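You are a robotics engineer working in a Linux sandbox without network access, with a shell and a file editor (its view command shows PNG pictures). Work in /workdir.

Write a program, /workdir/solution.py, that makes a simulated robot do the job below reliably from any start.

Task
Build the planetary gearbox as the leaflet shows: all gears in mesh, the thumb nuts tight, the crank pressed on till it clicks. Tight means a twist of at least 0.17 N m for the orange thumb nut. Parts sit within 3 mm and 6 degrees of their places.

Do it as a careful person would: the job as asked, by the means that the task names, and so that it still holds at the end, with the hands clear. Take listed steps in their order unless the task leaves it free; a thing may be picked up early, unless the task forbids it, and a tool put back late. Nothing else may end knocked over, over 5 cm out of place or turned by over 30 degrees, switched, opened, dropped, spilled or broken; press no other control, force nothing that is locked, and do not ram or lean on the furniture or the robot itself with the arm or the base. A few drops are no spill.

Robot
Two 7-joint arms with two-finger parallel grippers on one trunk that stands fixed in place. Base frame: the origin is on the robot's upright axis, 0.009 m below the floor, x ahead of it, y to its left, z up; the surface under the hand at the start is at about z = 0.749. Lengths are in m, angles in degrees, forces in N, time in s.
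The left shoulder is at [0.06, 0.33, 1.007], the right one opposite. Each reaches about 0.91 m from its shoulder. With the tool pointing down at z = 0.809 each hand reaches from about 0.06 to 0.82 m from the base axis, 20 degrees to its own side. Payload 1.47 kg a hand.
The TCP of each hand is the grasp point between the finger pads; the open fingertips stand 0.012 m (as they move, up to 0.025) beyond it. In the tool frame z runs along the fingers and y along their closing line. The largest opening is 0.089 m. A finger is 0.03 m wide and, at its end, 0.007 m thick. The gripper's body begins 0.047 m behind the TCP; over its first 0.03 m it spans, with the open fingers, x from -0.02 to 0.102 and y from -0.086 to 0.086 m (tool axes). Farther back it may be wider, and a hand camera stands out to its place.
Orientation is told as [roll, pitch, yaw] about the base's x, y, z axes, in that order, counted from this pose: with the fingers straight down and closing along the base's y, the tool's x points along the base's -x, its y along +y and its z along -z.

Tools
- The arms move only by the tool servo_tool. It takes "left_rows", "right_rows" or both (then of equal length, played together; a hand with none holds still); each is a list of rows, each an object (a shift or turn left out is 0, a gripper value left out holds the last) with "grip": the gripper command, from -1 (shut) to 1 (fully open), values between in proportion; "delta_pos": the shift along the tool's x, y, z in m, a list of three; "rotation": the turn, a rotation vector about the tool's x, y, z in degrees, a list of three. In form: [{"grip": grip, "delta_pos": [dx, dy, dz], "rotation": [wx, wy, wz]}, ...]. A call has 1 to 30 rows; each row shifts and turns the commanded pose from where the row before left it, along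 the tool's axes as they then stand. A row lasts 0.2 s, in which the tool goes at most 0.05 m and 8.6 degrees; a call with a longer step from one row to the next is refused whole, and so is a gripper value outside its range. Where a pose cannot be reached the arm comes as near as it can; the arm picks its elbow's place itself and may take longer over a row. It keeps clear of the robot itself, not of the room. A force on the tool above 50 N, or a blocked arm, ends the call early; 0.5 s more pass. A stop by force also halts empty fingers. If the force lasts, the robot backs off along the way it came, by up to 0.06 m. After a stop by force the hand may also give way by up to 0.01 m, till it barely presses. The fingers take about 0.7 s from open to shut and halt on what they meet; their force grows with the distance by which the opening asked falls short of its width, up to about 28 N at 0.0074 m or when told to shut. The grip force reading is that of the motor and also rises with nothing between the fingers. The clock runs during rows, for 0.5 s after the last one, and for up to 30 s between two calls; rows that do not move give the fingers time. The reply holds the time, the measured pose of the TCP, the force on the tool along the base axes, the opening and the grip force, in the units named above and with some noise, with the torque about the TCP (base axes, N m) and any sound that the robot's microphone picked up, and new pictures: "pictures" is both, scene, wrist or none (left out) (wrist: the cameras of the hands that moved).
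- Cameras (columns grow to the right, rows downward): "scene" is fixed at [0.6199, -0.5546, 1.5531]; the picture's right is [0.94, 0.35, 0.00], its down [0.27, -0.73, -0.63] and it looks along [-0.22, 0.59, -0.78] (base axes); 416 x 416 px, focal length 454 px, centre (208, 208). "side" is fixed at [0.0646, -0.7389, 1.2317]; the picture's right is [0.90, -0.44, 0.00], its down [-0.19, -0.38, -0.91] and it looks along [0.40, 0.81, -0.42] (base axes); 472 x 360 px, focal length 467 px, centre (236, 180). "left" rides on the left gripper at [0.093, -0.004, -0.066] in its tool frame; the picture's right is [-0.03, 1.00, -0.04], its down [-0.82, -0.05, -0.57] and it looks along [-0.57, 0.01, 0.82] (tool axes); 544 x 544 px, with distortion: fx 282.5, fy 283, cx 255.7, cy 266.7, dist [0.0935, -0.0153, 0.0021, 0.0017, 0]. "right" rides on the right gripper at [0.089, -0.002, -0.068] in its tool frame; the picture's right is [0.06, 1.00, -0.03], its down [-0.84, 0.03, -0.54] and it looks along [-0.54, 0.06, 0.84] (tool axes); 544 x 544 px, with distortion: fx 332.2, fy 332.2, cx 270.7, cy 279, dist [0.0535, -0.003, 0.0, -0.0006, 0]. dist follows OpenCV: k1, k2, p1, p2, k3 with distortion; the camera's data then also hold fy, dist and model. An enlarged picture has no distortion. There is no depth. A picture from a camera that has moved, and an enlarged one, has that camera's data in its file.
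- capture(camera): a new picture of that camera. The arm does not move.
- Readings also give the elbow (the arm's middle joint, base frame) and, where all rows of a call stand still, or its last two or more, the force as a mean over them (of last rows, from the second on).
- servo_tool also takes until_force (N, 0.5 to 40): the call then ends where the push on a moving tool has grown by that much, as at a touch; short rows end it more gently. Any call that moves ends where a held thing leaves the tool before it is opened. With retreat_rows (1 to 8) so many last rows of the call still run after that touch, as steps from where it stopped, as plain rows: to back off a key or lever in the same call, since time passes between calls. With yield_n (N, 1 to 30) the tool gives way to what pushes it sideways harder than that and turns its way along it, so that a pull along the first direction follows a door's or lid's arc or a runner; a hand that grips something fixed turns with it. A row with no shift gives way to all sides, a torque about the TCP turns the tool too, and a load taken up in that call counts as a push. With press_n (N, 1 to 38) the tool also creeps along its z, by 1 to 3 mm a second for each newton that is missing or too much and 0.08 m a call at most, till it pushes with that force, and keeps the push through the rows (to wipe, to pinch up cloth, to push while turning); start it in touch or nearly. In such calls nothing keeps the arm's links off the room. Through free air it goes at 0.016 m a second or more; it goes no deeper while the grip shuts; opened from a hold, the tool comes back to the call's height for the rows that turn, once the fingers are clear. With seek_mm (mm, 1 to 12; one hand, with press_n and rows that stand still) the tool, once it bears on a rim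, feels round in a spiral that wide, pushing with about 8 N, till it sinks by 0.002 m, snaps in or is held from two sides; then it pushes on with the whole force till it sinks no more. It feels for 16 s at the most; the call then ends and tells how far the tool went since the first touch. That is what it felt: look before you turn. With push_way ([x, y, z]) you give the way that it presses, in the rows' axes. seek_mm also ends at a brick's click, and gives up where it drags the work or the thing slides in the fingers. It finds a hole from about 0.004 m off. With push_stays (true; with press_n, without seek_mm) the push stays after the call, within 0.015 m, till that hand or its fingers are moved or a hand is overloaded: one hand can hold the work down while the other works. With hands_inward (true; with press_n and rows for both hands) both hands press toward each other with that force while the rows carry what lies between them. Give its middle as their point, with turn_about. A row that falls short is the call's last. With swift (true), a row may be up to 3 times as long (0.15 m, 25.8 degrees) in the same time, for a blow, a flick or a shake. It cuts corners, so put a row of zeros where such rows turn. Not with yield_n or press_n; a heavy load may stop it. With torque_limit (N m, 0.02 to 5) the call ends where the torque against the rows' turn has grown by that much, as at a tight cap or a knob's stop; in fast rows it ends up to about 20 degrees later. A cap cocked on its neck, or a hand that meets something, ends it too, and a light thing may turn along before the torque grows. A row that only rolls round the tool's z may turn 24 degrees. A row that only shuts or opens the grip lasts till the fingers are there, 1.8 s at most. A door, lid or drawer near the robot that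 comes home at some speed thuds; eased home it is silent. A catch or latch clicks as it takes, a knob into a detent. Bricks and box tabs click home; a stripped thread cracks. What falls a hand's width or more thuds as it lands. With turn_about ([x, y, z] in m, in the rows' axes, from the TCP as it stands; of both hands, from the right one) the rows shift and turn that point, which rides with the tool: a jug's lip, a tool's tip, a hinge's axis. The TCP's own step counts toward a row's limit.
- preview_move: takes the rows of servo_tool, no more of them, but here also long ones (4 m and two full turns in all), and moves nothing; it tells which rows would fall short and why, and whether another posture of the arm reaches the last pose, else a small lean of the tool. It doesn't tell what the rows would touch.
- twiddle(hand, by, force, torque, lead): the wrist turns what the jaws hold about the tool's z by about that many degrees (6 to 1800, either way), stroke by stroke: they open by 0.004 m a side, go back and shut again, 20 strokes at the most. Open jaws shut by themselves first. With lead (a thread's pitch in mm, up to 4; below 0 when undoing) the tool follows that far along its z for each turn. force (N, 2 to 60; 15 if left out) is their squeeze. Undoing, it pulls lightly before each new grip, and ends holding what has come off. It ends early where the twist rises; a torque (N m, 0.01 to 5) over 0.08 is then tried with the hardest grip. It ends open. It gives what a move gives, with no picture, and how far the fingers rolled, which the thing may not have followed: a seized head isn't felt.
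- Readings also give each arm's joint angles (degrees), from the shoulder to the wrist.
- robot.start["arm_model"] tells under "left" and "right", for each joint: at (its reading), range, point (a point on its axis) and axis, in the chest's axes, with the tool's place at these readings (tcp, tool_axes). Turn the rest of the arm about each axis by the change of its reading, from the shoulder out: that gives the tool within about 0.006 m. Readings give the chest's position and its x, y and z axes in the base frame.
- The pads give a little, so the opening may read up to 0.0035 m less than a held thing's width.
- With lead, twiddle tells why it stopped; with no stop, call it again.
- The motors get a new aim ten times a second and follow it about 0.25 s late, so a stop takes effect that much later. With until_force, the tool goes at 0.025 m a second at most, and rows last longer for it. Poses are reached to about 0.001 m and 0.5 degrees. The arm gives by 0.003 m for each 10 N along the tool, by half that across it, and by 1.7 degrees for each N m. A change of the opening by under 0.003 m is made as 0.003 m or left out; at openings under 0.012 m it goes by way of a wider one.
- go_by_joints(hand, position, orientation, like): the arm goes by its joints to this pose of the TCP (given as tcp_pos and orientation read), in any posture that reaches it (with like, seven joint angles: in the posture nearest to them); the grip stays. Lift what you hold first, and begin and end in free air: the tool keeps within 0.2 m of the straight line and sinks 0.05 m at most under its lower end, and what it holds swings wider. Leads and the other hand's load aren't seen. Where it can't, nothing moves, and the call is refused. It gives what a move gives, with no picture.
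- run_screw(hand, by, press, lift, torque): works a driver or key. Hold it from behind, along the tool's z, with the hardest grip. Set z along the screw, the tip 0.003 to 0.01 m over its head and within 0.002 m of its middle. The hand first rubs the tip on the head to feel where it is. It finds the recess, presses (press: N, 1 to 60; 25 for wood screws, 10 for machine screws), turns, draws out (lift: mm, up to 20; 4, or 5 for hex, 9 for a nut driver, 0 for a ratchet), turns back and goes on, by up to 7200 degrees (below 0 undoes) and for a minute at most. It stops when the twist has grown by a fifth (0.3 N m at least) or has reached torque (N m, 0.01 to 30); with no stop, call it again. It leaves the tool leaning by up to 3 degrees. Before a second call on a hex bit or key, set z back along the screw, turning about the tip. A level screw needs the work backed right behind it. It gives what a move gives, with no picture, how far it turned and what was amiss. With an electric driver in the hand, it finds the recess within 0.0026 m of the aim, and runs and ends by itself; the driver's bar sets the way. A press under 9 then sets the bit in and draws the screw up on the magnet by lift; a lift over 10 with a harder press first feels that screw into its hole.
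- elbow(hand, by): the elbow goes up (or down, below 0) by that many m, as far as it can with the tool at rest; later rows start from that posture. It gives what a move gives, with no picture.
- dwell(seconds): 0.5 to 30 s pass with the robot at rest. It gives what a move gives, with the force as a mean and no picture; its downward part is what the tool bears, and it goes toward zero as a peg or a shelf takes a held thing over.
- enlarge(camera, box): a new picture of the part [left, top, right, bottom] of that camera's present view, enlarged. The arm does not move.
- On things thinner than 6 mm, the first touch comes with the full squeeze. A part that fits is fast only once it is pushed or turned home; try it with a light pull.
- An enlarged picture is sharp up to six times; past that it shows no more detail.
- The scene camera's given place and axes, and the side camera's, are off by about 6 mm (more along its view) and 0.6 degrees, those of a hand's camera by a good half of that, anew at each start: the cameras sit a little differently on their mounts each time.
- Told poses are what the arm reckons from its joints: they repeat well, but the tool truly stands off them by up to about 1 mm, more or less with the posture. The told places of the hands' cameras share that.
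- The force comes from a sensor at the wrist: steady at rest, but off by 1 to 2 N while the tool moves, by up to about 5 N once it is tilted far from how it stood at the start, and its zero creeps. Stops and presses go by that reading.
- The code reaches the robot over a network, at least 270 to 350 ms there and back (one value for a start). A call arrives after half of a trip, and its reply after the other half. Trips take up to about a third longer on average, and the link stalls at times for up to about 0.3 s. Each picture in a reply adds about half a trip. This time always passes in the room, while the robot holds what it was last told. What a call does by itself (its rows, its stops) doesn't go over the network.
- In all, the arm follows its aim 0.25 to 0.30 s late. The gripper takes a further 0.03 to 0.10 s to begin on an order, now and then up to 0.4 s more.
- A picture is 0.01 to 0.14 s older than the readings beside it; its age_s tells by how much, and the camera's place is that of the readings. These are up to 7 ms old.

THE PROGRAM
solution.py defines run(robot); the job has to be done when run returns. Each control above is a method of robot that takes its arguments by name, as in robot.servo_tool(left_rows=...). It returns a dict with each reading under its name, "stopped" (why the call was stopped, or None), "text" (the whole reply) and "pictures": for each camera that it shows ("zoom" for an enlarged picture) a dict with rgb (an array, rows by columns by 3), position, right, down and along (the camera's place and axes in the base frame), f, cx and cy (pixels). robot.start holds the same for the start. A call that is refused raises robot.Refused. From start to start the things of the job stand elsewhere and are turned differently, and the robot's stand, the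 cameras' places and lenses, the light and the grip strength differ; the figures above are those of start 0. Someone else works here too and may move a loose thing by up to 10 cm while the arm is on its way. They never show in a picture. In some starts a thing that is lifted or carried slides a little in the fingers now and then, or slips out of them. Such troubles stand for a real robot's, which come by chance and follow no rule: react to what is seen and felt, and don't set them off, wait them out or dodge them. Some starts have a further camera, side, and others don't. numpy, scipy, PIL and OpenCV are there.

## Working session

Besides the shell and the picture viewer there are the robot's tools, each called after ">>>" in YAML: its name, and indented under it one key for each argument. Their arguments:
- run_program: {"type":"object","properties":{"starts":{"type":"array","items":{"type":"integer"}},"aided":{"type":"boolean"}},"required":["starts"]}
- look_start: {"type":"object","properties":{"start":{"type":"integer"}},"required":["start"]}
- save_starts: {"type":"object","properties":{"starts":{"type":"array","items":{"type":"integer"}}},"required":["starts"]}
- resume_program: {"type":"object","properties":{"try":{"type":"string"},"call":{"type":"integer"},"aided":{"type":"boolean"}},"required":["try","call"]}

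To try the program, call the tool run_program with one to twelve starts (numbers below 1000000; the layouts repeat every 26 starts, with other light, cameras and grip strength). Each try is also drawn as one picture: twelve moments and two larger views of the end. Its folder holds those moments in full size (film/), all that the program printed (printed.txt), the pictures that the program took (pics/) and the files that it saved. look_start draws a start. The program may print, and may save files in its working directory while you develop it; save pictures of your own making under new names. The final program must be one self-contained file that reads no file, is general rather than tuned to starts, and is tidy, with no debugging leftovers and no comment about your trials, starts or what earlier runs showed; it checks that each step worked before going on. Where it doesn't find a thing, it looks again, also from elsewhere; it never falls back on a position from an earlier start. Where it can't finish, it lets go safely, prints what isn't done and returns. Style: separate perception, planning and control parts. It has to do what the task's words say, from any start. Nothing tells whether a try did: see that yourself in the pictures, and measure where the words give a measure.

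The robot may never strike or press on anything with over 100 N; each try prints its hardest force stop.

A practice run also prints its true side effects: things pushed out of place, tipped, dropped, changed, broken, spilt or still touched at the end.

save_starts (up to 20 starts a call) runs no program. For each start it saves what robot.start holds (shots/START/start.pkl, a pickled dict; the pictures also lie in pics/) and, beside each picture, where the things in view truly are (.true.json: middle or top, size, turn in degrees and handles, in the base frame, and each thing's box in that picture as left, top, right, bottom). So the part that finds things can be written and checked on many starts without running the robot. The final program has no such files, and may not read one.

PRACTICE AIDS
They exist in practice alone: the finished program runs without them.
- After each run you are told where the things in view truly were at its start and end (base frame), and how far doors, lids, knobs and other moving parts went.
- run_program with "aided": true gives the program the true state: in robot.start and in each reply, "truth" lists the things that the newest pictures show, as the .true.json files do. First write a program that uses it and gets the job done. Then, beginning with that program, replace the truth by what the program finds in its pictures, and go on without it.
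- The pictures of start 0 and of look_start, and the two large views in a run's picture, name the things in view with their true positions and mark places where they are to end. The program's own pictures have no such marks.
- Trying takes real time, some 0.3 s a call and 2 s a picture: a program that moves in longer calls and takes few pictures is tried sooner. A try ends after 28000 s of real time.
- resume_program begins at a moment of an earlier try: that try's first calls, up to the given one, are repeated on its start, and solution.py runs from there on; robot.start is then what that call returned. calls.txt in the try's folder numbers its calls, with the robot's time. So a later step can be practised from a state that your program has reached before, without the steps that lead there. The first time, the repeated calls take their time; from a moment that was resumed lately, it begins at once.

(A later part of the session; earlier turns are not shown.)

>>> run_program:
  starts: [34,40,39,44,45,46,49,51,53,54,55,57]

```text
start 34: the program ran to its end; ended at 1808 s after 1037 calls; force stops 0; side effects: none; picture: runs/046_start34/film.png
truly, at the start (base frame, m): gearbox base middle [0.599, -0.064, 0.785], turned 87.0 degrees; red bearing middle [0.346, 0.178, 0.751], turned 96.0 degrees; red bearing middle [0.352, 0.137, 0.751], turned -65.0 degrees; red bearing middle [0.33, -0.326, 0.751], turned -53.0 degrees; red bearing middle [0.597, 0.115, 0.751], turned -21.0 degrees; red bearing middle [0.384, -0.433, 0.751], turned 12.0 degrees; planet carrier middle [0.353, 0.01, 0.756], turned 43.0 degrees; ring gear middle [0.462, 0.204, 0.759], turned -110.0 degrees; planet gear middle [0.622, 0.202, 0.76], turned -15.0 degrees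; planet gear middle [0.641, -0.44, 0.76], turned -101.0 degrees; planet gear middle [0.475, -0.378, 0.76], turned 21.0 degrees; sun gear middle [0.624, -0.254, 0.775], turned 10.0 degrees; three-armed bridge middle [0.469, -0.256, 0.752], turned -95.0 degrees; white spacer middle [0.436, -0.021, 0.756], turned 146.0 degrees; white spacer middle [0.602, 0.245, 0.756], turned 11.0 degrees; white spacer middle [0.509, 0.273, 0.756], turned -77.0 degrees
truly, at the end (base frame, m): gearbox base middle [0.597, -0.066, 0.785], turned 85.0 degrees; red bearing middle [0.609, -0.1, 0.774], turned 98.0 degrees; red bearing middle [0.596, -0.067, 0.811], turned -70.0 degrees; red bearing middle [0.562, -0.059, 0.774], turned -68.0 degrees; red bearing middle [0.597, -0.066, 0.765], turned -27.0 degrees; red bearing middle [0.622, -0.039, 0.775], turned 7.0 degrees; planet carrier middle [0.603, -0.059, 0.771], turned 48.0 degrees; ring gear middle [0.601, -0.074, 0.773], turned -155.0 degrees; planet gear middle [0.621, -0.04, 0.785], turned -19.0 degrees; planet gear middle [0.562, -0.059, 0.785], turned -108.0 degrees; planet gear middle [0.608, -0.1, 0.785], turned 13.0 degrees; sun gear middle [0.597, -0.066, 0.799], turned 9.0 degrees; three-armed bridge middle [0.604, -0.083, 0.808], turned -155.0 degrees; white spacer middle [0.638, -0.009, 0.794], turned 144.0 degrees; white spacer middle [0.526, -0.06, 0.794], turned 7.0 degrees; white spacer middle [0.627, -0.13, 0.794], turned -79.0 degrees
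The gearbox is built.

start 40: the program ran to its end; ended at 1420 s after 815 calls; force stops 0; side effects: none; picture: runs/046_start40/film.png
truly, at the start (base frame, m): gearbox base middle [0.545, -0.031, 0.772], turned -102.0 degrees; red bearing middle [0.439, -0.193, 0.738], turned -83.0 degrees; red bearing middle [0.431, 0.088, 0.738], turned -7.0 degrees; red bearing middle [0.483, 0.137, 0.738], turned -106.0 degrees; red bearing middle [0.343, 0.071, 0.738], turned -103.0 degrees; red bearing middle [0.353, -0.192, 0.738], turned -139.0 degrees; planet carrier middle [0.602, 0.184, 0.744], turned -169.0 degrees; ring gear middle [0.416, 0.242, 0.746], turned -64.0 degrees; planet gear middle [0.596, 0.334, 0.747], turned 29.0 degrees; planet gear middle [0.297, 0.151, 0.747], turned -168.0 degrees; planet gear middle [0.709, -0.205, 0.747], turned 169.0 degrees; sun gear middle [0.577, -0.401, 0.762], turned -2.0 degrees; three-armed bridge middle [0.55, -0.233, 0.739], turned -91.0 degrees; white spacer middle [0.392, -0.125, 0.743], turned 139.0 degrees; white spacer middle [0.53, 0.29, 0.743], turned 80.0 degrees; white spacer middle [0.376, -0.031, 0.743], turned 53.0 degrees
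truly, at the end (base frame, m): gearbox base middle [0.545, -0.029, 0.772], turned -106.0 degrees; red bearing middle [0.54, 0.006, 0.762], turned -91.0 degrees; red bearing middle [0.545, -0.029, 0.798], turned -10.0 degrees; red bearing middle [0.579, -0.042, 0.762], turned -102.0 degrees; red bearing middle [0.517, -0.051, 0.762], turned -109.0 degrees; red bearing middle [0.545, -0.029, 0.752], turned -136.0 degrees; planet carrier middle [0.538, -0.034, 0.758], turned -141.0 degrees; ring gear middle [0.553, -0.032, 0.76], turned -106.0 degrees; planet gear middle [0.54, 0.006, 0.772], turned 24.0 degrees; planet gear middle [0.517, -0.051, 0.772], turned 176.0 degrees; planet gear middle [0.579, -0.042, 0.772], turned 174.0 degrees; sun gear middle [0.545, -0.029, 0.786], turned 10.0 degrees; three-armed bridge middle [0.562, -0.034, 0.795], turned -106.0 degrees; white spacer middle [0.528, 0.04, 0.781], turned 129.0 degrees; white spacer middle [0.613, -0.049, 0.781], turned 76.0 degrees; white spacer middle [0.494, -0.078, 0.781], turned 46.0 degrees
The gearbox is built.

start 39: the program ran to its end; ended at 1467 s after 797 calls; force stops 0; side effects: none; picture: runs/046_start39/film.png
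truly, at the start (base frame, m): gearbox base middle [0.565, 0.031, 0.774], turned -91.0 degrees; red bearing middle [0.515, 0.222, 0.74], turned 85.0 degrees; red bearing middle [0.465, 0.237, 0.74], turned -19.0 degrees; red bearing middle [0.424, 0.21, 0.74], turned -42.0 degrees; red bearing middle [0.442, 0.05, 0.74], turned -41.0 degrees; red bearing middle [0.427, 0.147, 0.74], turned 97.0 degrees; planet carrier middle [0.696, 0.297, 0.746], turned -5.0 degrees; ring gear middle [0.442, 0.371, 0.748], turned -90.0 degrees; planet gear middle [0.617, 0.334, 0.749], turned -174.0 degrees; planet gear middle [0.89, -0.19, 0.749], turned 93.0 degrees; planet gear middle [0.651, 0.215, 0.749], turned -169.0 degrees; sun gear middle [0.709, -0.304, 0.764], turned -77.0 degrees; three-armed bridge middle [0.638, -0.123, 0.741], turned -73.0 degrees; white spacer middle [0.505, -0.172, 0.745], turned -117.0 degrees; white spacer middle [0.673, 0.046, 0.745], turned -17.0 degrees; white spacer middle [0.717, 0.437, 0.745], turned -120.0 degrees
truly, at the end (base frame, m): gearbox base middle [0.563, 0.033, 0.774], turned -96.0 degrees; red bearing middle [0.55, 0.066, 0.764], turned 59.0 degrees; red bearing middle [0.543, 0.004, 0.764], turned -26.0 degrees; red bearing middle [0.6, 0.029, 0.764], turned -47.0 degrees; red bearing middle [0.563, 0.033, 0.8], turned -54.0 degrees; red bearing middle [0.564, 0.033, 0.754], turned 91.0 degrees; planet carrier middle [0.573, 0.032, 0.761], turned -7.0 degrees; ring gear middle [0.572, 0.032, 0.762], turned -96.0 degrees; planet gear middle [0.543, 0.004, 0.774], turned -151.0 degrees; planet gear middle [0.6, 0.029, 0.774], turned 56.0 degrees; planet gear middle [0.55, 0.066, 0.774], turned 178.0 degrees; sun gear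 middle [0.563, 0.033, 0.788], turned -87.0 degrees; three-armed bridge middle [0.581, 0.031, 0.797], turned -96.0 degrees; white spacer middle [0.522, -0.025, 0.783], turned -126.0 degrees; white spacer middle [0.535, 0.098, 0.783], turned -96.0 degrees; white spacer middle [0.634, 0.025, 0.783], turned -143.0 degrees
The gearbox is built.

start 44: the program ran to its end; ended at 1418 s after 781 calls; force stops 0; side effects: none; picture: runs/046_start44/film.png
truly, at the start (base frame, m): gearbox base middle [0.428, 0.048, 0.784], turned -175.0 degrees; red bearing middle [0.6, 0.05, 0.75], turned -109.0 degrees; red bearing middle [0.298, -0.055, 0.75], turned 130.0 degrees; red bearing middle [0.301, 0.014, 0.75], turned 40.0 degrees; red bearing middle [0.376, -0.131, 0.75], turned -41.0 degrees; red bearing middle [0.338, -0.361, 0.75], turned 32.0 degrees; planet carrier middle [0.658, 0.125, 0.756], turned 1.0 degrees; ring gear middle [0.435, 0.245, 0.759], turned -96.0 degrees; planet gear middle [0.677, 0.234, 0.759], turned -113.0 degrees; planet gear middle [0.297, 0.333, 0.759], turned -124.0 degrees; planet gear middle [0.653, -0.204, 0.759], turned 49.0 degrees; sun gear middle [0.677, -0.105, 0.775], turned 103.0 degrees; three-armed bridge middle [0.534, -0.142, 0.751], turned -120.0 degrees; white spacer middle [0.511, -0.323, 0.756], turned 13.0 degrees; white spacer middle [0.33, -0.307, 0.756], turned -159.0 degrees; white spacer middle [0.348, -0.108, 0.756], turned -23.0 degrees
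truly, at the end (base frame, m): gearbox base middle [0.419, 0.059, 0.784], turned 173.0 degrees; red bearing middle [0.391, 0.08, 0.774], turned -133.0 degrees; red bearing middle [0.453, 0.073, 0.774], turned 119.0 degrees; red bearing middle [0.42, 0.059, 0.764], turned 31.0 degrees; red bearing middle [0.415, 0.023, 0.774], turned -88.0 degrees; red bearing middle [0.419, 0.059, 0.81], turned 17.0 degrees; planet carrier middle [0.428, 0.062, 0.771], turned 23.0 degrees; ring gear middle [0.427, 0.062, 0.773], turned -67.0 degrees; planet gear middle [0.453, 0.073, 0.785], turned -122.0 degrees; planet gear middle [0.415, 0.023, 0.785], turned -125.0 degrees; planet gear middle [0.391, 0.081, 0.785], turned 26.0 degrees; sun gear middle [0.419, 0.058, 0.799], turned 6.0 degrees; three-armed bridge middle [0.417, 0.041, 0.807], turned 173.0 degrees; white spacer middle [0.485, 0.087, 0.794], turned 4.0 degrees; white spacer middle [0.41, -0.012, 0.794], turned -168.0 degrees; white spacer middle [0.362, 0.101, 0.794], turned -31.0 degrees
The gearbox is built.

start 45: the program ran to its end; ended at 1326 s after 755 calls; force stops 0; side effects: none; picture: runs/046_start45/film.png
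truly, at the start (base frame, m): gearbox base middle [0.503, 0.02, 0.78], turned 174.0 degrees; red bearing middle [0.485, 0.23, 0.746], turned -91.0 degrees; red bearing middle [0.292, -0.01, 0.746], turned -145.0 degrees; red bearing middle [0.385, -0.138, 0.746], turned 71.0 degrees; red bearing middle [0.341, -0.111, 0.746], turned 124.0 degrees; red bearing middle [0.606, -0.243, 0.746], turned -141.0 degrees; planet carrier middle [0.595, 0.165, 0.751], turned -91.0 degrees; ring gear middle [0.376, 0.291, 0.754], turned 101.0 degrees; planet gear middle [0.488, 0.326, 0.755], turned -98.0 degrees; planet gear middle [0.578, 0.259, 0.755], turned -72.0 degrees; planet gear middle [0.714, 0.355, 0.755], turned 78.0 degrees; sun gear middle [0.59, -0.157, 0.77], turned -83.0 degrees; three-armed bridge middle [0.493, -0.171, 0.747], turned -74.0 degrees; white spacer middle [0.507, -0.35, 0.751], turned -12.0 degrees; white spacer middle [0.324, 0.082, 0.751], turned 10.0 degrees; white spacer middle [0.627, 0.023, 0.751], turned 62.0 degrees
truly, at the end (base frame, m): gearbox base middle [0.5, 0.018, 0.78], turned 171.0 degrees; red bearing middle [0.5, 0.018, 0.759], turned -104.0 degrees; red bearing middle [0.534, 0.031, 0.769], turned -146.0 degrees; red bearing middle [0.472, 0.04, 0.769], turned 36.0 degrees; red bearing middle [0.495, -0.018, 0.769], turned 120.0 degrees; red bearing middle [0.5, 0.018, 0.805], turned -146.0 degrees; planet carrier middle [0.499, 0.009, 0.766], turned -98.0 degrees; ring gear middle [0.498, 0.01, 0.768], turned 171.0 degrees; planet gear middle [0.472, 0.04, 0.78], turned -100.0 degrees; planet gear middle [0.495, -0.018, 0.78], turned -71.0 degrees; planet gear middle [0.533, 0.032, 0.78], turned 79.0 degrees; sun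 gear middle [0.499, 0.018, 0.794], turned -81.0 degrees; three-armed bridge middle [0.516, 0.025, 0.802], turned -69.0 degrees; white spacer middle [0.566, 0.044, 0.789], turned -2.0 degrees; white spacer middle [0.444, 0.063, 0.789], turned 0.0 degrees; white spacer middle [0.489, -0.052, 0.789], turned 6.0 degrees
The gearbox is built.

start 46: the program ran to its end; ended at 1437 s after 839 calls; force stops 0; side effects: none; picture: runs/046_start46/film.png
truly, at the start (base frame, m): gearbox base middle [0.573, 0.044, 0.783], turned -98.0 degrees; red bearing middle [0.612, 0.367, 0.749], turned -25.0 degrees; red bearing middle [0.481, 0.104, 0.749], turned -105.0 degrees; red bearing middle [0.731, -0.071, 0.749], turned 133.0 degrees; red bearing middle [0.369, -0.135, 0.749], turned -146.0 degrees; red bearing middle [0.342, -0.049, 0.749], turned 114.0 degrees; planet carrier middle [0.77, 0.14, 0.755], turned -134.0 degrees; ring gear middle [0.509, 0.242, 0.757], turned -14.0 degrees; planet gear middle [0.753, 0.282, 0.758], turned -108.0 degrees; planet gear middle [0.881, 0.232, 0.758], turned -133.0 degrees; planet gear middle [0.677, 0.321, 0.758], turned -113.0 degrees; sun gear middle [0.535, -0.361, 0.773], turned -30.0 degrees; three-armed bridge middle [0.493, -0.158, 0.75], turned -113.0 degrees; white spacer middle [0.394, -0.228, 0.754], turned 78.0 degrees; white spacer middle [0.292, -0.198, 0.754], turned 65.0 degrees; white spacer middle [0.37, -0.094, 0.754], turned 25.0 degrees
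truly, at the end (base frame, m): gearbox base middle [0.571, 0.054, 0.783], turned -108.0 degrees; red bearing middle [0.606, 0.045, 0.773], turned -37.0 degrees; red bearing middle [0.546, 0.027, 0.773], turned 155.0 degrees; red bearing middle [0.571, 0.054, 0.809], turned 152.0 degrees; red bearing middle [0.56, 0.088, 0.773], turned -144.0 degrees; red bearing middle [0.571, 0.054, 0.763], turned 108.0 degrees; planet carrier middle [0.564, 0.047, 0.769], turned -133.0 degrees; ring gear middle [0.57, 0.062, 0.771], turned 12.0 degrees; planet gear middle [0.546, 0.027, 0.783], turned -118.0 degrees; planet gear middle [0.606, 0.046, 0.783], turned -147.0 degrees; planet gear middle [0.56, 0.088, 0.783], turned -119.0 degrees; sun gear middle [0.571, 0.054, 0.797], turned -42.0 degrees; three-armed bridge middle [0.588, 0.048, 0.806], turned -108.0 degrees; white spacer middle [0.518, 0.006, 0.792], turned 72.0 degrees; white spacer middle [0.638, 0.031, 0.792], turned 50.0 degrees; white spacer middle [0.557, 0.123, 0.792], turned 21.0 degrees
The gearbox is built.

start 49: the program ran to its end; ended at 1388 s after 779 calls; force stops 0; side effects: none; picture: runs/046_start49/film.png
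truly, at the start (base frame, m): gearbox base middle [0.55, 0.148, 0.783], turned -105.0 degrees; red bearing middle [0.509, 0.026, 0.749], turned -27.0 degrees; red bearing middle [0.402, 0.139, 0.749], turned 33.0 degrees; red bearing middle [0.413, -0.007, 0.749], turned 164.0 degrees; red bearing middle [0.68, -0.078, 0.749], turned -138.0 degrees; red bearing middle [0.396, 0.243, 0.749], turned 39.0 degrees; planet carrier middle [0.641, 0.35, 0.755], turned -162.0 degrees; ring gear middle [0.503, 0.388, 0.758], turned -67.0 degrees; planet gear middle [0.679, -0.16, 0.758], turned -98.0 degrees; planet gear middle [0.464, 0.037, 0.758], turned -123.0 degrees; planet gear middle [0.631, 0.459, 0.758], turned 156.0 degrees; sun gear middle [0.775, -0.083, 0.774], turned -76.0 degrees; three-armed bridge middle [0.545, -0.07, 0.751], turned -85.0 degrees; white spacer middle [0.74, -0.176, 0.755], turned -16.0 degrees; white spacer middle [0.448, 0.485, 0.755], turned -35.0 degrees; white spacer middle [0.676, 0.261, 0.755], turned 93.0 degrees
truly, at the end (base frame, m): gearbox base middle [0.552, 0.153, 0.783], turned -115.0 degrees; red bearing middle [0.586, 0.139, 0.773], turned -19.0 degrees; red bearing middle [0.548, 0.188, 0.773], turned 24.0 degrees; red bearing middle [0.552, 0.153, 0.763], turned 150.0 degrees; red bearing middle [0.552, 0.152, 0.809], turned -148.0 degrees; red bearing middle [0.524, 0.131, 0.773], turned 19.0 degrees; planet carrier middle [0.545, 0.147, 0.77], turned -143.0 degrees; ring gear middle [0.56, 0.15, 0.772], turned -115.0 degrees; planet gear middle [0.586, 0.139, 0.784], turned -88.0 degrees; planet gear middle [0.524, 0.131, 0.784], turned -120.0 degrees; planet gear middle [0.547, 0.188, 0.784], turned 148.0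 degrees; sun gear middle [0.552, 0.153, 0.798], turned -58.0 degrees; three-armed bridge middle [0.568, 0.145, 0.806], turned -115.0 degrees; white spacer middle [0.617, 0.123, 0.793], turned 35.0 degrees; white spacer middle [0.546, 0.224, 0.793], turned -43.0 degrees; white spacer middle [0.495, 0.112, 0.793], turned 69.0 degrees
The gearbox is built.

start 51: the program ran to its end; ended at 1399 s after 765 calls; force stops 0; side effects: none; picture: runs/046_start51/film.png
truly, at the start (base frame, m): gearbox base middle [0.554, -0.041, 0.785], turned -92.0 degrees; red bearing middle [0.33, 0.046, 0.751], turned -69.0 degrees; red bearing middle [0.482, 0.084, 0.751], turned -103.0 degrees; red bearing middle [0.408, -0.084, 0.751], turned 156.0 degrees; red bearing middle [0.412, -0.382, 0.751], turned -84.0 degrees; red bearing middle [0.723, -0.056, 0.751], turned 24.0 degrees; planet carrier middle [0.616, 0.118, 0.757], turned -54.0 degrees; ring gear middle [0.461, 0.169, 0.76], turned -87.0 degrees; planet gear middle [0.615, 0.294, 0.76], turned 123.0 degrees; planet gear middle [0.435, 0.051, 0.76], turned 0.0 degrees; planet gear middle [0.494, -0.419, 0.76], turned -80.0 degrees; sun gear middle [0.724, -0.003, 0.776], turned 151.0 degrees; three-armed bridge middle [0.564, -0.275, 0.752], turned -88.0 degrees; white spacer middle [0.366, -0.09, 0.757], turned -135.0 degrees; white spacer middle [0.408, -0.228, 0.757], turned 120.0 degrees; white spacer middle [0.375, -0.331, 0.757], turned 139.0 degrees
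truly, at the end (base frame, m): gearbox base middle [0.554, -0.036, 0.785], turned -98.0 degrees; red bearing middle [0.554, -0.036, 0.765], turned -77.0 degrees; red bearing middle [0.533, -0.065, 0.775], turned -152.0 degrees; red bearing middle [0.59, -0.04, 0.775], turned 131.0 degrees; red bearing middle [0.539, -0.003, 0.775], turned -88.0 degrees; red bearing middle [0.554, -0.037, 0.811], turned 21.0 degrees; planet carrier middle [0.563, -0.037, 0.772], turned -6.0 degrees; ring gear middle [0.563, -0.038, 0.774], turned -98.0 degrees; planet gear middle [0.539, -0.003, 0.786], turned 109.0 degrees; planet gear middle [0.534, -0.065, 0.786], turned -9.0 degrees; planet gear middle [0.59, -0.04, 0.786], turned -101.0 degrees; sun gear middle [0.554, -0.036, 0.8], turned 134.0 degrees; three-armed bridge middle [0.571, -0.039, 0.808], turned -98.0 degrees; white spacer middle [0.624, -0.047, 0.795], turned -145.0 degrees; white spacer middle [0.51, -0.092, 0.795], turned 111.0 degrees; white spacer middle [0.527, 0.03, 0.795], turned 132.0 degrees
The gearbox is built.

start 53: the program ran to its end; ended at 14 s after 6 calls; force stops 0; side effects: none; picture: runs/046_start53/film.png
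truly, at the start (base frame, m): gearbox base middle [0.605, -0.124, 0.774], turned -91.0 degrees; red bearing middle [0.432, -0.039, 0.74], turned -72.0 degrees; red bearing middle [0.468, -0.128, 0.74], turned -9.0 degrees; red bearing middle [0.793, -0.15, 0.74], turned 159.0 degrees; red bearing middle [0.497, -0.268, 0.74], turned -10.0 degrees; red bearing middle [0.433, -0.093, 0.74], turned 83.0 degrees; planet carrier middle [0.717, 0.058, 0.746], turned -149.0 degrees; ring gear middle [0.456, 0.123, 0.748], turned 154.0 degrees; planet gear middle [0.72, 0.186, 0.749], turned -49.0 degrees; planet gear middle [0.797, -0.233, 0.749], turned 70.0 degrees; planet gear middle [0.585, 0.059, 0.749], turned -94.0 degrees; sun gear middle [0.653, -0.441, 0.764], turned 177.0 degrees; three-armed bridge middle [0.615, -0.295, 0.741], turned -95.0 degrees; white spacer middle [0.621, 0.147, 0.745], turned 10.0 degrees; white spacer middle [0.462, -0.485, 0.745], turned 162.0 degrees; white spacer middle [0.478, -0.356, 0.745], turned 179.0 degrees
truly, at the end (base frame, m): gearbox base middle [0.605, -0.124, 0.774], turned -91.0 degrees; red bearing middle [0.432, -0.039, 0.74], turned -72.0 degrees; red bearing middle [0.468, -0.128, 0.74], turned -9.0 degrees; red bearing middle [0.793, -0.15, 0.74], turned 159.0 degrees; red bearing middle [0.497, -0.268, 0.74], turned -10.0 degrees; red bearing middle [0.433, -0.093, 0.74], turned 83.0 degrees; planet carrier middle [0.717, 0.058, 0.746], turned -149.0 degrees; ring gear middle [0.456, 0.123, 0.748], turned 154.0 degrees; planet gear middle [0.72, 0.186, 0.749], turned -49.0 degrees; planet gear middle [0.797, -0.233, 0.749], turned 70.0 degrees; planet gear middle [0.585, 0.059, 0.749], turned -94.0 degrees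; sun gear middle [0.653, -0.441, 0.764], turned 177.0 degrees; three-armed bridge middle [0.615, -0.295, 0.741], turned -95.0 degrees; white spacer middle [0.621, 0.147, 0.745], turned 10.0 degrees; white spacer middle [0.462, -0.485, 0.745], turned 162.0 degrees; white spacer middle [0.478, -0.356, 0.745], turned 179.0 degrees
Stopped, because an arm stopped on its way up. Not built in: 5 x bearing, 1 x planet carrier, 1 x ring gear, 3 x planet gear, 1 x sun gear, 3 x spacer, 1 x bridge, 3 x thumb nut, 1 x crank.
CRASH ^
  File "solution.py", line 2182, in run
    builder.withdraw()
    ~~~~~~~~~~~~~~~~^^
  File "solution.py", line 2215, in g
    r = f(*a, **k)
  File "solution.py", line 2167, in withdraw
    if self.arm.holding:
       ^^^^^^^^^^^^^^^^
AttributeError: 'NoneType' object has no attribute 'holding'

start 54: the program ran to its end; ended at 1327 s after 733 calls; force stops 0; side effects: none; picture: runs/046_start54/film.png
truly, at the start (base frame, m): gearbox base middle [0.571, 0.063, 0.784], turned -94.0 degrees; red bearing middle [0.406, 0.14, 0.75], turned -174.0 degrees; red bearing middle [0.432, 0.259, 0.75], turned 124.0 degrees; red bearing middle [0.42, -0.108, 0.75], turned -120.0 degrees; red bearing middle [0.731, -0.049, 0.75], turned -104.0 degrees; red bearing middle [0.337, -0.179, 0.75], turned 168.0 degrees; planet carrier middle [0.683, 0.263, 0.756], turned -92.0 degrees; ring gear middle [0.562, 0.317, 0.759], turned -94.0 degrees; planet gear middle [0.512, 0.169, 0.759], turned 68.0 degrees; planet gear middle [0.419, -0.206, 0.759], turned -130.0 degrees; planet gear middle [0.668, 0.423, 0.759], turned 150.0 degrees; sun gear middle [0.395, -0.028, 0.775], turned -96.0 degrees; three-armed bridge middle [0.519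, -0.101, 0.751], turned -93.0 degrees; white spacer middle [0.817, 0.374, 0.756], turned -72.0 degrees; white spacer middle [0.393, 0.033, 0.756], turned 128.0 degrees; white spacer middle [0.567, 0.41, 0.756], turned 64.0 degrees
truly, at the end (base frame, m): gearbox base middle [0.569, 0.07, 0.784], turned -103.0 degrees; red bearing middle [0.544, 0.044, 0.774], turned 173.0 degrees; red bearing middle [0.569, 0.07, 0.764], turned 111.0 degrees; red bearing middle [0.558, 0.105, 0.774], turned -124.0 degrees; red bearing middle [0.569, 0.07, 0.81], turned -145.0 degrees; red bearing middle [0.604, 0.062, 0.774], turned 157.0 degrees; planet carrier middle [0.563, 0.064, 0.771], turned -132.0 degrees; ring gear middle [0.577, 0.068, 0.773], turned -103.0 degrees; planet gear middle [0.558, 0.104, 0.784], turned 47.0 degrees; planet gear middle [0.545, 0.044, 0.784], turned -133.0 degrees; planet gear middle [0.604, 0.063, 0.784], turned 137.0 degrees; sun gear middle [0.569, 0.07, 0.798], turned -117.0 degrees; three-armed bridge middle [0.586, 0.067, 0.807], turned -103.0 degrees; white spacer middle [0.548, 0.138, 0.794], turned 122.0 degrees; white spacer middle [0.521, 0.018, 0.794], turned 58.0 degrees; orange thumb nut middle [0.548, 0.138, 0.818], turned -7.0 degrees
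The gearbox is built.

start 55: the program ran to its end; ended at 1595 s after 820 calls; force stops 0; side effects: none; picture: runs/046_start55/film.png
truly, at the start (base frame, m): gearbox base middle [0.475, -0.028, 0.768], turned 79.0 degrees; red bearing middle [0.33, -0.247, 0.734], turned 168.0 degrees; red bearing middle [0.305, 0.147, 0.734], turned 165.0 degrees; red bearing middle [0.291, 0.022, 0.734], turned -43.0 degrees; red bearing middle [0.321, 0.259, 0.734], turned -131.0 degrees; red bearing middle [0.397, -0.34, 0.734], turned 166.0 degrees; planet carrier middle [0.597, 0.12, 0.74], turned 68.0 degrees; ring gear middle [0.442, 0.184, 0.743], turned 0.0 degrees; planet gear middle [0.733, 0.246, 0.743], turned -75.0 degrees; planet gear middle [0.486, 0.345, 0.743], turned -136.0 degrees; planet gear middle [0.614, -0.25, 0.743], turned 58.0 degrees; sun gear middle [0.553, -0.229, 0.759], turned -82.0 degrees; three-armed bridge middle [0.429, -0.2, 0.736], turned -97.0 degrees; white spacer middle [0.24, -0.261, 0.74], turned -96.0 degrees; white spacer middle [0.646, 0.264, 0.74], turned 16.0 degrees; white spacer middle [0.437, -0.32, 0.74], turned -4.0 degrees
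truly, at the end (base frame, m): gearbox base middle [0.465, -0.016, 0.768], turned 64.0 degrees; red bearing middle [0.473, -0.051, 0.758], turned 154.0 degrees; red bearing middle [0.465, -0.016, 0.748], turned 155.0 degrees; red bearing middle [0.492, 0.008, 0.758], turned -58.0 degrees; red bearing middle [0.465, -0.016, 0.794], turned -145.0 degrees; red bearing middle [0.431, -0.005, 0.758], turned 134.0 degrees; planet carrier middle [0.472, -0.01, 0.755], turned 42.0 degrees; ring gear middle [0.473, -0.011, 0.757], turned -56.0 degrees; planet gear middle [0.473, -0.051, 0.769], turned -100.0 degrees; planet gear middle [0.431, -0.005, 0.769], turned -161.0 degrees; planet gear middle [0.492, 0.008, 0.769], turned 79.0 degrees; sun gear middle [0.465, -0.016, 0.783], turned -100.0 degrees; three-armed bridge middle [0.48, -0.006, 0.791], turned -57.0 degrees; white spacer middle [0.47, -0.087, 0.778], turned -111.0 degrees; white spacer middle [0.401, 0.015, 0.778], turned -6.0 degrees; white spacer middle [0.524, 0.024, 0.778], turned -15.0 degrees
The gearbox is built.

start 57: the program ran to its end; ended at 1462 s after 792 calls; force stops 0; side effects: none; picture: runs/046_start57/film.png
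truly, at the start (base frame, m): gearbox base middle [0.57, 0.204, 0.778], turned -73.0 degrees; red bearing middle [0.348, 0.375, 0.744], turned -53.0 degrees; red bearing middle [0.406, 0.213, 0.744], turned -128.0 degrees; red bearing middle [0.37, 0.142, 0.744], turned -61.0 degrees; red bearing middle [0.411, 0.02, 0.744], turned -156.0 degrees; red bearing middle [0.377, 0.089, 0.744], turned 134.0 degrees; planet carrier middle [0.627, 0.383, 0.749], turned -97.0 degrees; ring gear middle [0.46, 0.442, 0.752], turned -66.0 degrees; planet gear middle [0.436, -0.199, 0.753], turned -152.0 degrees; planet gear middle [0.74, 0.545, 0.753], turned 46.0 degrees; planet gear middle [0.544, 0.565, 0.753], turned -154.0 degrees; sun gear middle [0.744, -0.096, 0.768], turned 170.0 degrees; three-armed bridge middle [0.579, 0.017, 0.745], turned -76.0 degrees; white spacer middle [0.343, 0.447, 0.749], turned -2.0 degrees; white spacer middle [0.372, 0.278, 0.749], turned 88.0 degrees; white spacer middle [0.431, 0.142, 0.749], turned 61.0 degrees
truly, at the end (base frame, m): gearbox base middle [0.569, 0.204, 0.778], turned -83.0 degrees; red bearing middle [0.569, 0.204, 0.804], turned -60.0 degrees; red bearing middle [0.569, 0.204, 0.758], turned -130.0 degrees; red bearing middle [0.556, 0.17, 0.767], turned -74.0 degrees; red bearing middle [0.605, 0.209, 0.768], turned -162.0 degrees; red bearing middle [0.547, 0.232, 0.767], turned 133.0 degrees; planet carrier middle [0.566, 0.196, 0.764], turned -112.0 degrees; ring gear middle [0.578, 0.205, 0.766], turned -83.0 degrees; planet gear middle [0.547, 0.232, 0.778], turned -173.0 degrees; planet gear middle [0.556, 0.171, 0.778], turned 96.0 degrees; planet gear middle [0.605, 0.209, 0.778], turned -174.0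 degrees; sun gear middle [0.569, 0.204, 0.792], turned 175.0 degrees; three-armed bridge middle [0.586, 0.206, 0.801], turned -83.0 degrees; white spacer middle [0.639, 0.213, 0.787], turned -10.0 degrees; white spacer middle [0.542, 0.138, 0.787], turned 83.0 degrees; white spacer middle [0.526, 0.261, 0.787], turned 47.0 degrees
The gearbox is built.
```

```bash
cd /workdir && cp -r src src_046 && cat runs/046_start53/log.txt | cut -c1-400 | head -40; cat runs/046_start53/printed.txt | tail -20; wc -l src/*.py
```

```text
1/1      servo l 1 {'pictures': 'wrist'} [ 389.4   40.8 1060. ] [0. 0. 0.] F [0.1 0.  0. ] T0.00 gap88.9 J 37 -8 4 110 1 78 -139
2/2      servo r 1 {'pictures': 'wrist'} [ 462.8 -355.5 1034.5] [-0.1  0.1 -0.1] F [0.  0.  0.1] T0.01 gap88.9 J 81 -45 -61 118 -38 88 -150
2/2 SURVEY
2/2 PARK left
3/9      servo l 27  [ 299.7  499.8 1120. ] [  0.2   0.2 150.1] F [ 0.  -0.1  0. ] T0.00 gap88.9 J -12 -36 -15 122 -9 93 -55
3/9 PARK right
4/12      servo r 29  [ 417.6 -395.  1119. ] [-0.1 -0.4 60.3] F [ 0.  -0.1 -0.2] T0.01 gap88.9 right hand out of reach, approached as far as the arm can: row 13 (row 13: the arm would meet the robot's body; short by 0.005 m and 5.0 degrees) J 132 -93 -22 102 -70 156 -175
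5/13      servo r 21  [ 417.4 -395.6 1119.9] [-0.1 -0.2 60.2] F [-0.2  0.1 -0.1] T0.00 gap88.9 right hand out of reach, approached as far as the arm can: row 1 (row 1: the arm would meet the robot's body; short by 0.007 m and 7.0 degrees) J 132 -93 -22 102 -70 156 -175
6/14      servo r 21  [ 417.4 -395.6 1119.8] [-0.1 -0.2 60.2] F [-0.1  0.2 -0.2] T0.00 gap88.9 right hand out of reach, approached as far as the arm can: row 1 (row 1: the arm would meet the robot's body; short by 0.007 m and 7.0 degrees) J 132 -93 -22 102 -70 156 -175
6/14 SETBACK an arm stopped on its way up
6/14 WITHDRAW
6/14 Traceback (most recent call last):
  File "solution.py", line 2283, in run
    try: _run(robot)
         ~~~~^^^^^^^
  File "solution.py", line 2182, in run
    builder.withdraw()
    ~~~~~~~~~~~~~~~~^^
  File "solution.py", line 2215, in g
    r = f(*a, **k)
  File "solution.py", line 2167, in withdraw
    if self.arm.holding:
       ^^^^^^^^^^^^^^^^
AttributeError: 'NoneType' object has no attribute 'holding'

6/14 END wall 15
Stopped, because an arm stopped on its way up. Not built in: 5 x bearing, 1 x planet carrier, 1 x ring gear, 3 x planet gear, 1 x sun gear, 3 x spacer, 1 x bridge, 3 x thumb nut, 1 x crank.
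CRASH ^
  File "solution.py", line 2182, in run
    builder.withdraw()
    ~~~~~~~~~~~~~~~~^^
  File "solution.py", line 2215, in g
    r = f(*a, **k)
  File "solution.py", line 2167, in withdraw
    if self.arm.holding:
       ^^^^^^^^^^^^^^^^
AttributeError: 'NoneType' object has no attribute 'holding'

   117 src/10_geometry.py
   252 src/20_models.py
   270 src/30_fit.py
   270 src/40_survey.py
    73 src/50_reach.py
   254 src/60_plan.py
   113 src/65_leaflet.py
   267 src/70_control.py
   268 src/75_scout.py
   300 src/80_job.py
  2184 total
```

```bash
cd /workdir && cat src/70_control.py
```

```text
# ----------------------------------------------------------------------------------------------------------------
# Control: one arm with its gripper and camera
# ----------------------------------------------------------------------------------------------------------------

TOUCH, CREEP = 2.2, 1.2 * MM  # the force that counts as a touch, and the row's length while feeling for it


class Setback(Exception):
    """A step didn't go as planned; it may be tried anew."""


# held is the part's pose in the tool frame, refuge a pose on the bench in which it can be set down.
Load = namedtuple('Load', 'part held width refuge')


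def camera_pose(picture):
    pose = shift(picture['position'])
    axes = np.transpose([picture[axis] for axis in ('right', 'down', 'along')])
    pose[:3, :3] = Rotation.from_matrix(axes).as_matrix()
    return pose


def grip_row(gap):
    return {'grip': float(min(2 * gap / FULL_GAP - 1, 1))}


def rows_along(start, poses):
    """The rows through some poses, and the pose in which they truly end, for the robot rounds each row."""
    rows = []
    for pose in poses:
        step = inverse(start) @ pose
        move, rotation = place_of(step).round(4), turn_of(step).round(2)
        rows.append({'delta_pos': move.tolist(), 'rotation': rotation.tolist()})
        start = start @ shift(move) @ turn(*rotation)
    return rows, start


class Arm:
    """aim is the commanded pose, from which each row starts, and pose the measured one."""

    def __init__(self, robot, side):
        self.robot, self.side = robot, side
        start = robot.start
        self.reach = Reach(start['chest position'] + np.array(start['arm_model'][side]['point'][0]))
        self.outward = np.sign(self.reach.shoulder[1])
        self.pose = self.force = self.twist = self.gap = self.clicked = self.angles = None
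        self.lens = start['pictures'][side]
        self.mounts, self.mount_error = [], np.eye(4)
        self.read_mount()
        self.aim = self.pose
        self.table = None
        self.load = None

    @property
    def height(self):
        return self.pose[2, 3]

    @property
    def mount(self):
        """The camera's pose on the hand. Readings are a little off, differently in each place, so this is a mean."""
        return np.mean(self.mounts, axis=0)

    @property
    def holding(self):
        return self.load is not None and self.gap > self.load.width - 4 * MM

    @property
    def is_wound_up(self):
        """Whether the upper arm or the wrist has rolled far round. The arm then reaches less and is less true."""
        return abs(self.angles[2]) > 55 or abs(self.angles[4]) > 100

    def check_load(self):
        if self.load and not self.holding:
            raise Setback(f'the {self.load.part.shape.name} has left the fingers')

    def read(self, reply):
        orientation = Rotation.from_euler('xyz', reply[f'{self.side}_orientation'], degrees=True)
        self.pose = shift(reply[f'{self.side}_tcp_pos']) @ turn(*orientation.as_rotvec(degrees=True)) @ FINGERS_DOWN
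        self.force, self.twist = np.array(reply[f'{self.side}_wrist_force']), reply[f'{self.side}_wrist_torque'][2]
        self.gap, self.angles = reply[f'{self.side}_finger_gap'], reply[f'{self.side}_joint angles']
        self.clicked = any(sound in reply['text'] for sound in ('snap', 'click'))
        return reply

    def send(self, rows, **options):
        return self.read(self.robot.servo_tool(**{f'{self.side}_rows': rows}, **options))

    def read_mount(self):
        """Takes note of the camera's pose on the hand, as told at rest in this place."""
        reply = self.send([{'delta_pos': [0, 0, 0]}], pictures='wrist')
        self.mounts.append(inverse(self.pose) @ camera_pose(reply['pictures'][self.side]))

    def follow(self, poses, gap=None, **options):
        """Sets the fingers if asked, and goes through the poses, one to a row. Tells whether it got to the last."""
        for first in range(0, len(poses), 29):
            rows, end = rows_along(self.aim, poses[first:first + 29])
            reply = self.send(rows if gap is None else [grip_row(gap), *rows], **options)
            lag = inverse(end) @ self.pose
            is_short = length(place_of(lag)) > 3 * MM or length(turn_of(lag)) > 1
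            if reply['stopped'] or (is_short and 'out of reach' in reply['text']):
                self.aim = self.pose
                self.check_load()
                return False
            share = np.clip(length(place_of(lag)) / (8 * MM), 0.1, 1) * (length(self.force) < TOUCH)
            self.aim = end @ shift(share * place_of(lag)) @ turn(*share * turn_of(lag))
            self.check_load()
        return True

    def move(self, *goals, step=ROW_SHIFT, **options):
        legs = itertools.pairwise([self.aim, *goals])
        return self.follow([pose for leg in legs for pose in self.reach.line(*leg, step)], **options)

    def roll(self, start, angle, **options):
        """Goes to a pose close by and rolls round the tool's axis from there."""
        angles = np.linspace(0, angle, int(np.ceil(abs(angle) / 23)) + 1)
        return self.follow([start @ turn(z=stage) for stage in angles], **options)

    def lower(self, goal, force=TOUCH, step=CREEP):
        """Goes down to a pose, or till something pushes back. Tells whether it got there."""
        arrived = self.move(goal, step=step, until_force=force)
        if not arrived:
            self.aim = raised(goal, self.height - goal[2, 3])
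        return arrived

    def sink(self, goal, beyond=2.5 * MM):
        """Eases down to a pose and a little beyond, giving way to a push from the side, till it gets no further.
        Tells how far above the pose it ends."""
        below = raised(goal, -beyond)
        for _ in range(15):
            before = self.height
            if self.lower(below) or not goal[2, 3] + 1 * MM < self.height < before - 0.3 * MM:
                break
            below = shift(0.15 * MM * self.force * [1, 1, 0]) @ below
        return self.height - goal[2, 3]

    def press(self, force):
        """Pushes straight down till something clicks or the force is reached. Under load the arm would swing away
        from its shoulder and tilt, so each step aims against that."""
        start, inward, sunk = self.aim, -toward(self.reach.bearing(place_of(self.pose))), 0.0
        for _ in range(25):
            before, step = self.height, min(4 * MM, (force + 2.5 - self.force[2]) * 0.35 * MM)
            aside = 0.4 * max(step - sunk - 1 * MM, 0) * inward
            aside += 0.15 * MM * self.force + 0.5 * (place_of(start) - place_of(self.pose))
            righted = turn(*0.7 * turn_of(start @ inverse(self.pose))) @ self.aim
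            went = self.follow([placed(righted, place_of(self.aim) + np.r_[aside[:2], -step])])
            sunk = before - self.height
            if not went or self.clicked or self.force[2] > force:
                return

    def unwind_to(self, pose):
        """Goes by the joints to a pose straight ahead of the shoulder, and so into the posture with the elbow up."""
        orientation = Rotation.from_matrix((pose @ FINGERS_DOWN)[:3, :3]).as_euler('xyz', degrees=True)
        try:
            self.read(self.robot.go_by_joints(hand=self.side, position=place_of(pose).tolist(),
                                              orientation=orientation.tolist(), like=[0, 20, 0, 85, 0, 35, 0]))
        except self.robot.Refused:
            self.read(self.robot.elbow(hand=self.side, by=0.2))
        self.aim = self.pose

    def back_off(self, goal, **options):
        """Leaves a contact for a pose close by. The robot halts a move as the contact ends, so it is asked again."""
        return any(self.move(goal, step=8 * MM, **options) for _ in range(3))

    def open_to(self, gap):
        if abs(gap - self.gap) > 2 * MM or self.load:
            self.send([grip_row(gap)])
        self.load = None

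    def shut(self):
        self.send([grip_row(0)])

    def boxes(self):
        """The hand and what it holds as boxes in the tool frame."""
        boxes = hand_boxes(round(self.gap, 3))
        if self.load:
            corners = apply(self.load.held, self.load.part.shape.corners)
            boxes = np.concatenate([boxes, [[corners.min(axis=0), corners.max(axis=0)]]])
        return boxes

    def look(self, point=None, radius=None):
        """A view of all that the camera sees, or of a ball about a point."""
        size = np.array(self.lens['rgb'].shape[1::-1])
        centre, half = size / 2, size.min() / 2
        if point is not None:
            local = apply(inverse(self.pose @ self.mount @ self.mount_error), point)
            slope = local[:2] / max(local[2], 0.02)
            bulge = np.polyval([self.lens['dist'][1], self.lens['dist'][0], 1], min(slope @ slope, 1))
            half = np.clip(self.lens['f'] * bulge * radius / max(local[2], 0.02), half / 6, half)
            centre = np.clip([self.lens['cx'], self.lens['cy']] + self.lens['f'] * bulge * slope, half, size - half)
        box = np.clip(np.r_[centre - half, centre + half], 0, np.r_[size, size])
        picture = self.robot.enlarge(camera=self.side, box=box.tolist())['pictures']['zoom']
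        told = camera_pose(picture)
        self.pose = told @ inverse(self.mount)
        return View(picture['rgb'], told @ self.mount_error, picture['f'], (picture['cx'], picture['cy']),
                    Part(hand_shape(round(self.gap / MM)), self.pose))


# ----------------------------------------------------------------------------------------------------------------
# Control: the two arms, of which one works while the other waits at its side
# ----------------------------------------------------------------------------------------------------------------

ALOFT = 1.12


class Crew:
    def __init__(self, robot):
        self.bench = Bench()
        self.arms = [Arm(robot, side) for side in ('left', 'right')]
        self.planner = Planner(self.bench, [arm.reach for arm in self.arms])
        self.arm = None

    def park(self, arm):
        self.go_aloft(arm, hand_pose([0.3, 0.5 * arm.outward, ALOFT], 150 * arm.outward))

    def go_aloft(self, arm, pose):
        """Takes an arm to a pose above everything, drawing it in as it rises."""
        for _ in range(3):
            point, stage = place_of(arm.aim), arm.reach.coordinates(arm.aim)
            drawn_in = point - max(0.0, arm.reach.distance(point) - 0.57) * toward(arm.reach.bearing(point))
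            stage[:6] = *drawn_in[:2], ALOFT, *arm.reach.coordinates(pose)[3:6]
            way_up = [raised(arm.aim, max(0.0, ALOFT - 0.24 - point[2])), arm.reach.pose_at(stage)]
            if arm.move(*(way_up if point[2] < ALOFT - 0.02 else ()), pose):
                return
        raise Setback('an arm stopped on its way up')

    def call(self, reach):
        """Makes the arm with this reach the working one."""
        arm = next(arm for arm in self.arms if arm.reach is reach)
        if self.arm not in (None, arm):
            self.park(self.arm)
        if arm.table is not None:
            self.bench.set_table(arm.table)
        self.arm = arm
        return arm

    def fail(self, pose, reason):
        self.planner.failures.append((self.arm.reach, pose))
        raise Setback(reason)

    def unwind(self):
        ahead = hand_pose([0.66, self.arm.reach.shoulder[1], ALOFT], 180, 40)
        self.go_aloft(self.arm, ahead)
        self.arm.unwind_to(shift([0.09, 0, 0.03]) @ ahead)

    def go(self, pose):
        """Takes the hand to a pose by a clear route. An arm that winds up on the way is unwound and sent again,
        unless it has got there with a load."""
        arm = self.arm
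        for last_try in (False, True):
            went = arm.move(*self.planner.route(arm.reach, arm.aim, pose, arm.boxes(), arm.load and arm.load.part))
            if last_try or not arm.is_wound_up or (went and arm.load):
                break
            self.unwind()
        if not went:
            self.fail(pose, 'the arm stopped on its way')

    def go_to_look(self, point, radius, like):
        """Takes the camera to where it sees a ball well, the hand turned much like a given pose, and looks."""
        arm = self.arm
        poses = self.planner.viewpoints(arm.reach, arm.mount, point, radius, like, arm.boxes(),
                                        arm.load and arm.load.part)
        pose = next(poses, None)
        if pose is None:
            self.fail(like, 'there is no place to look from')
        self.go(pose)
        return arm.look(point, radius)
```

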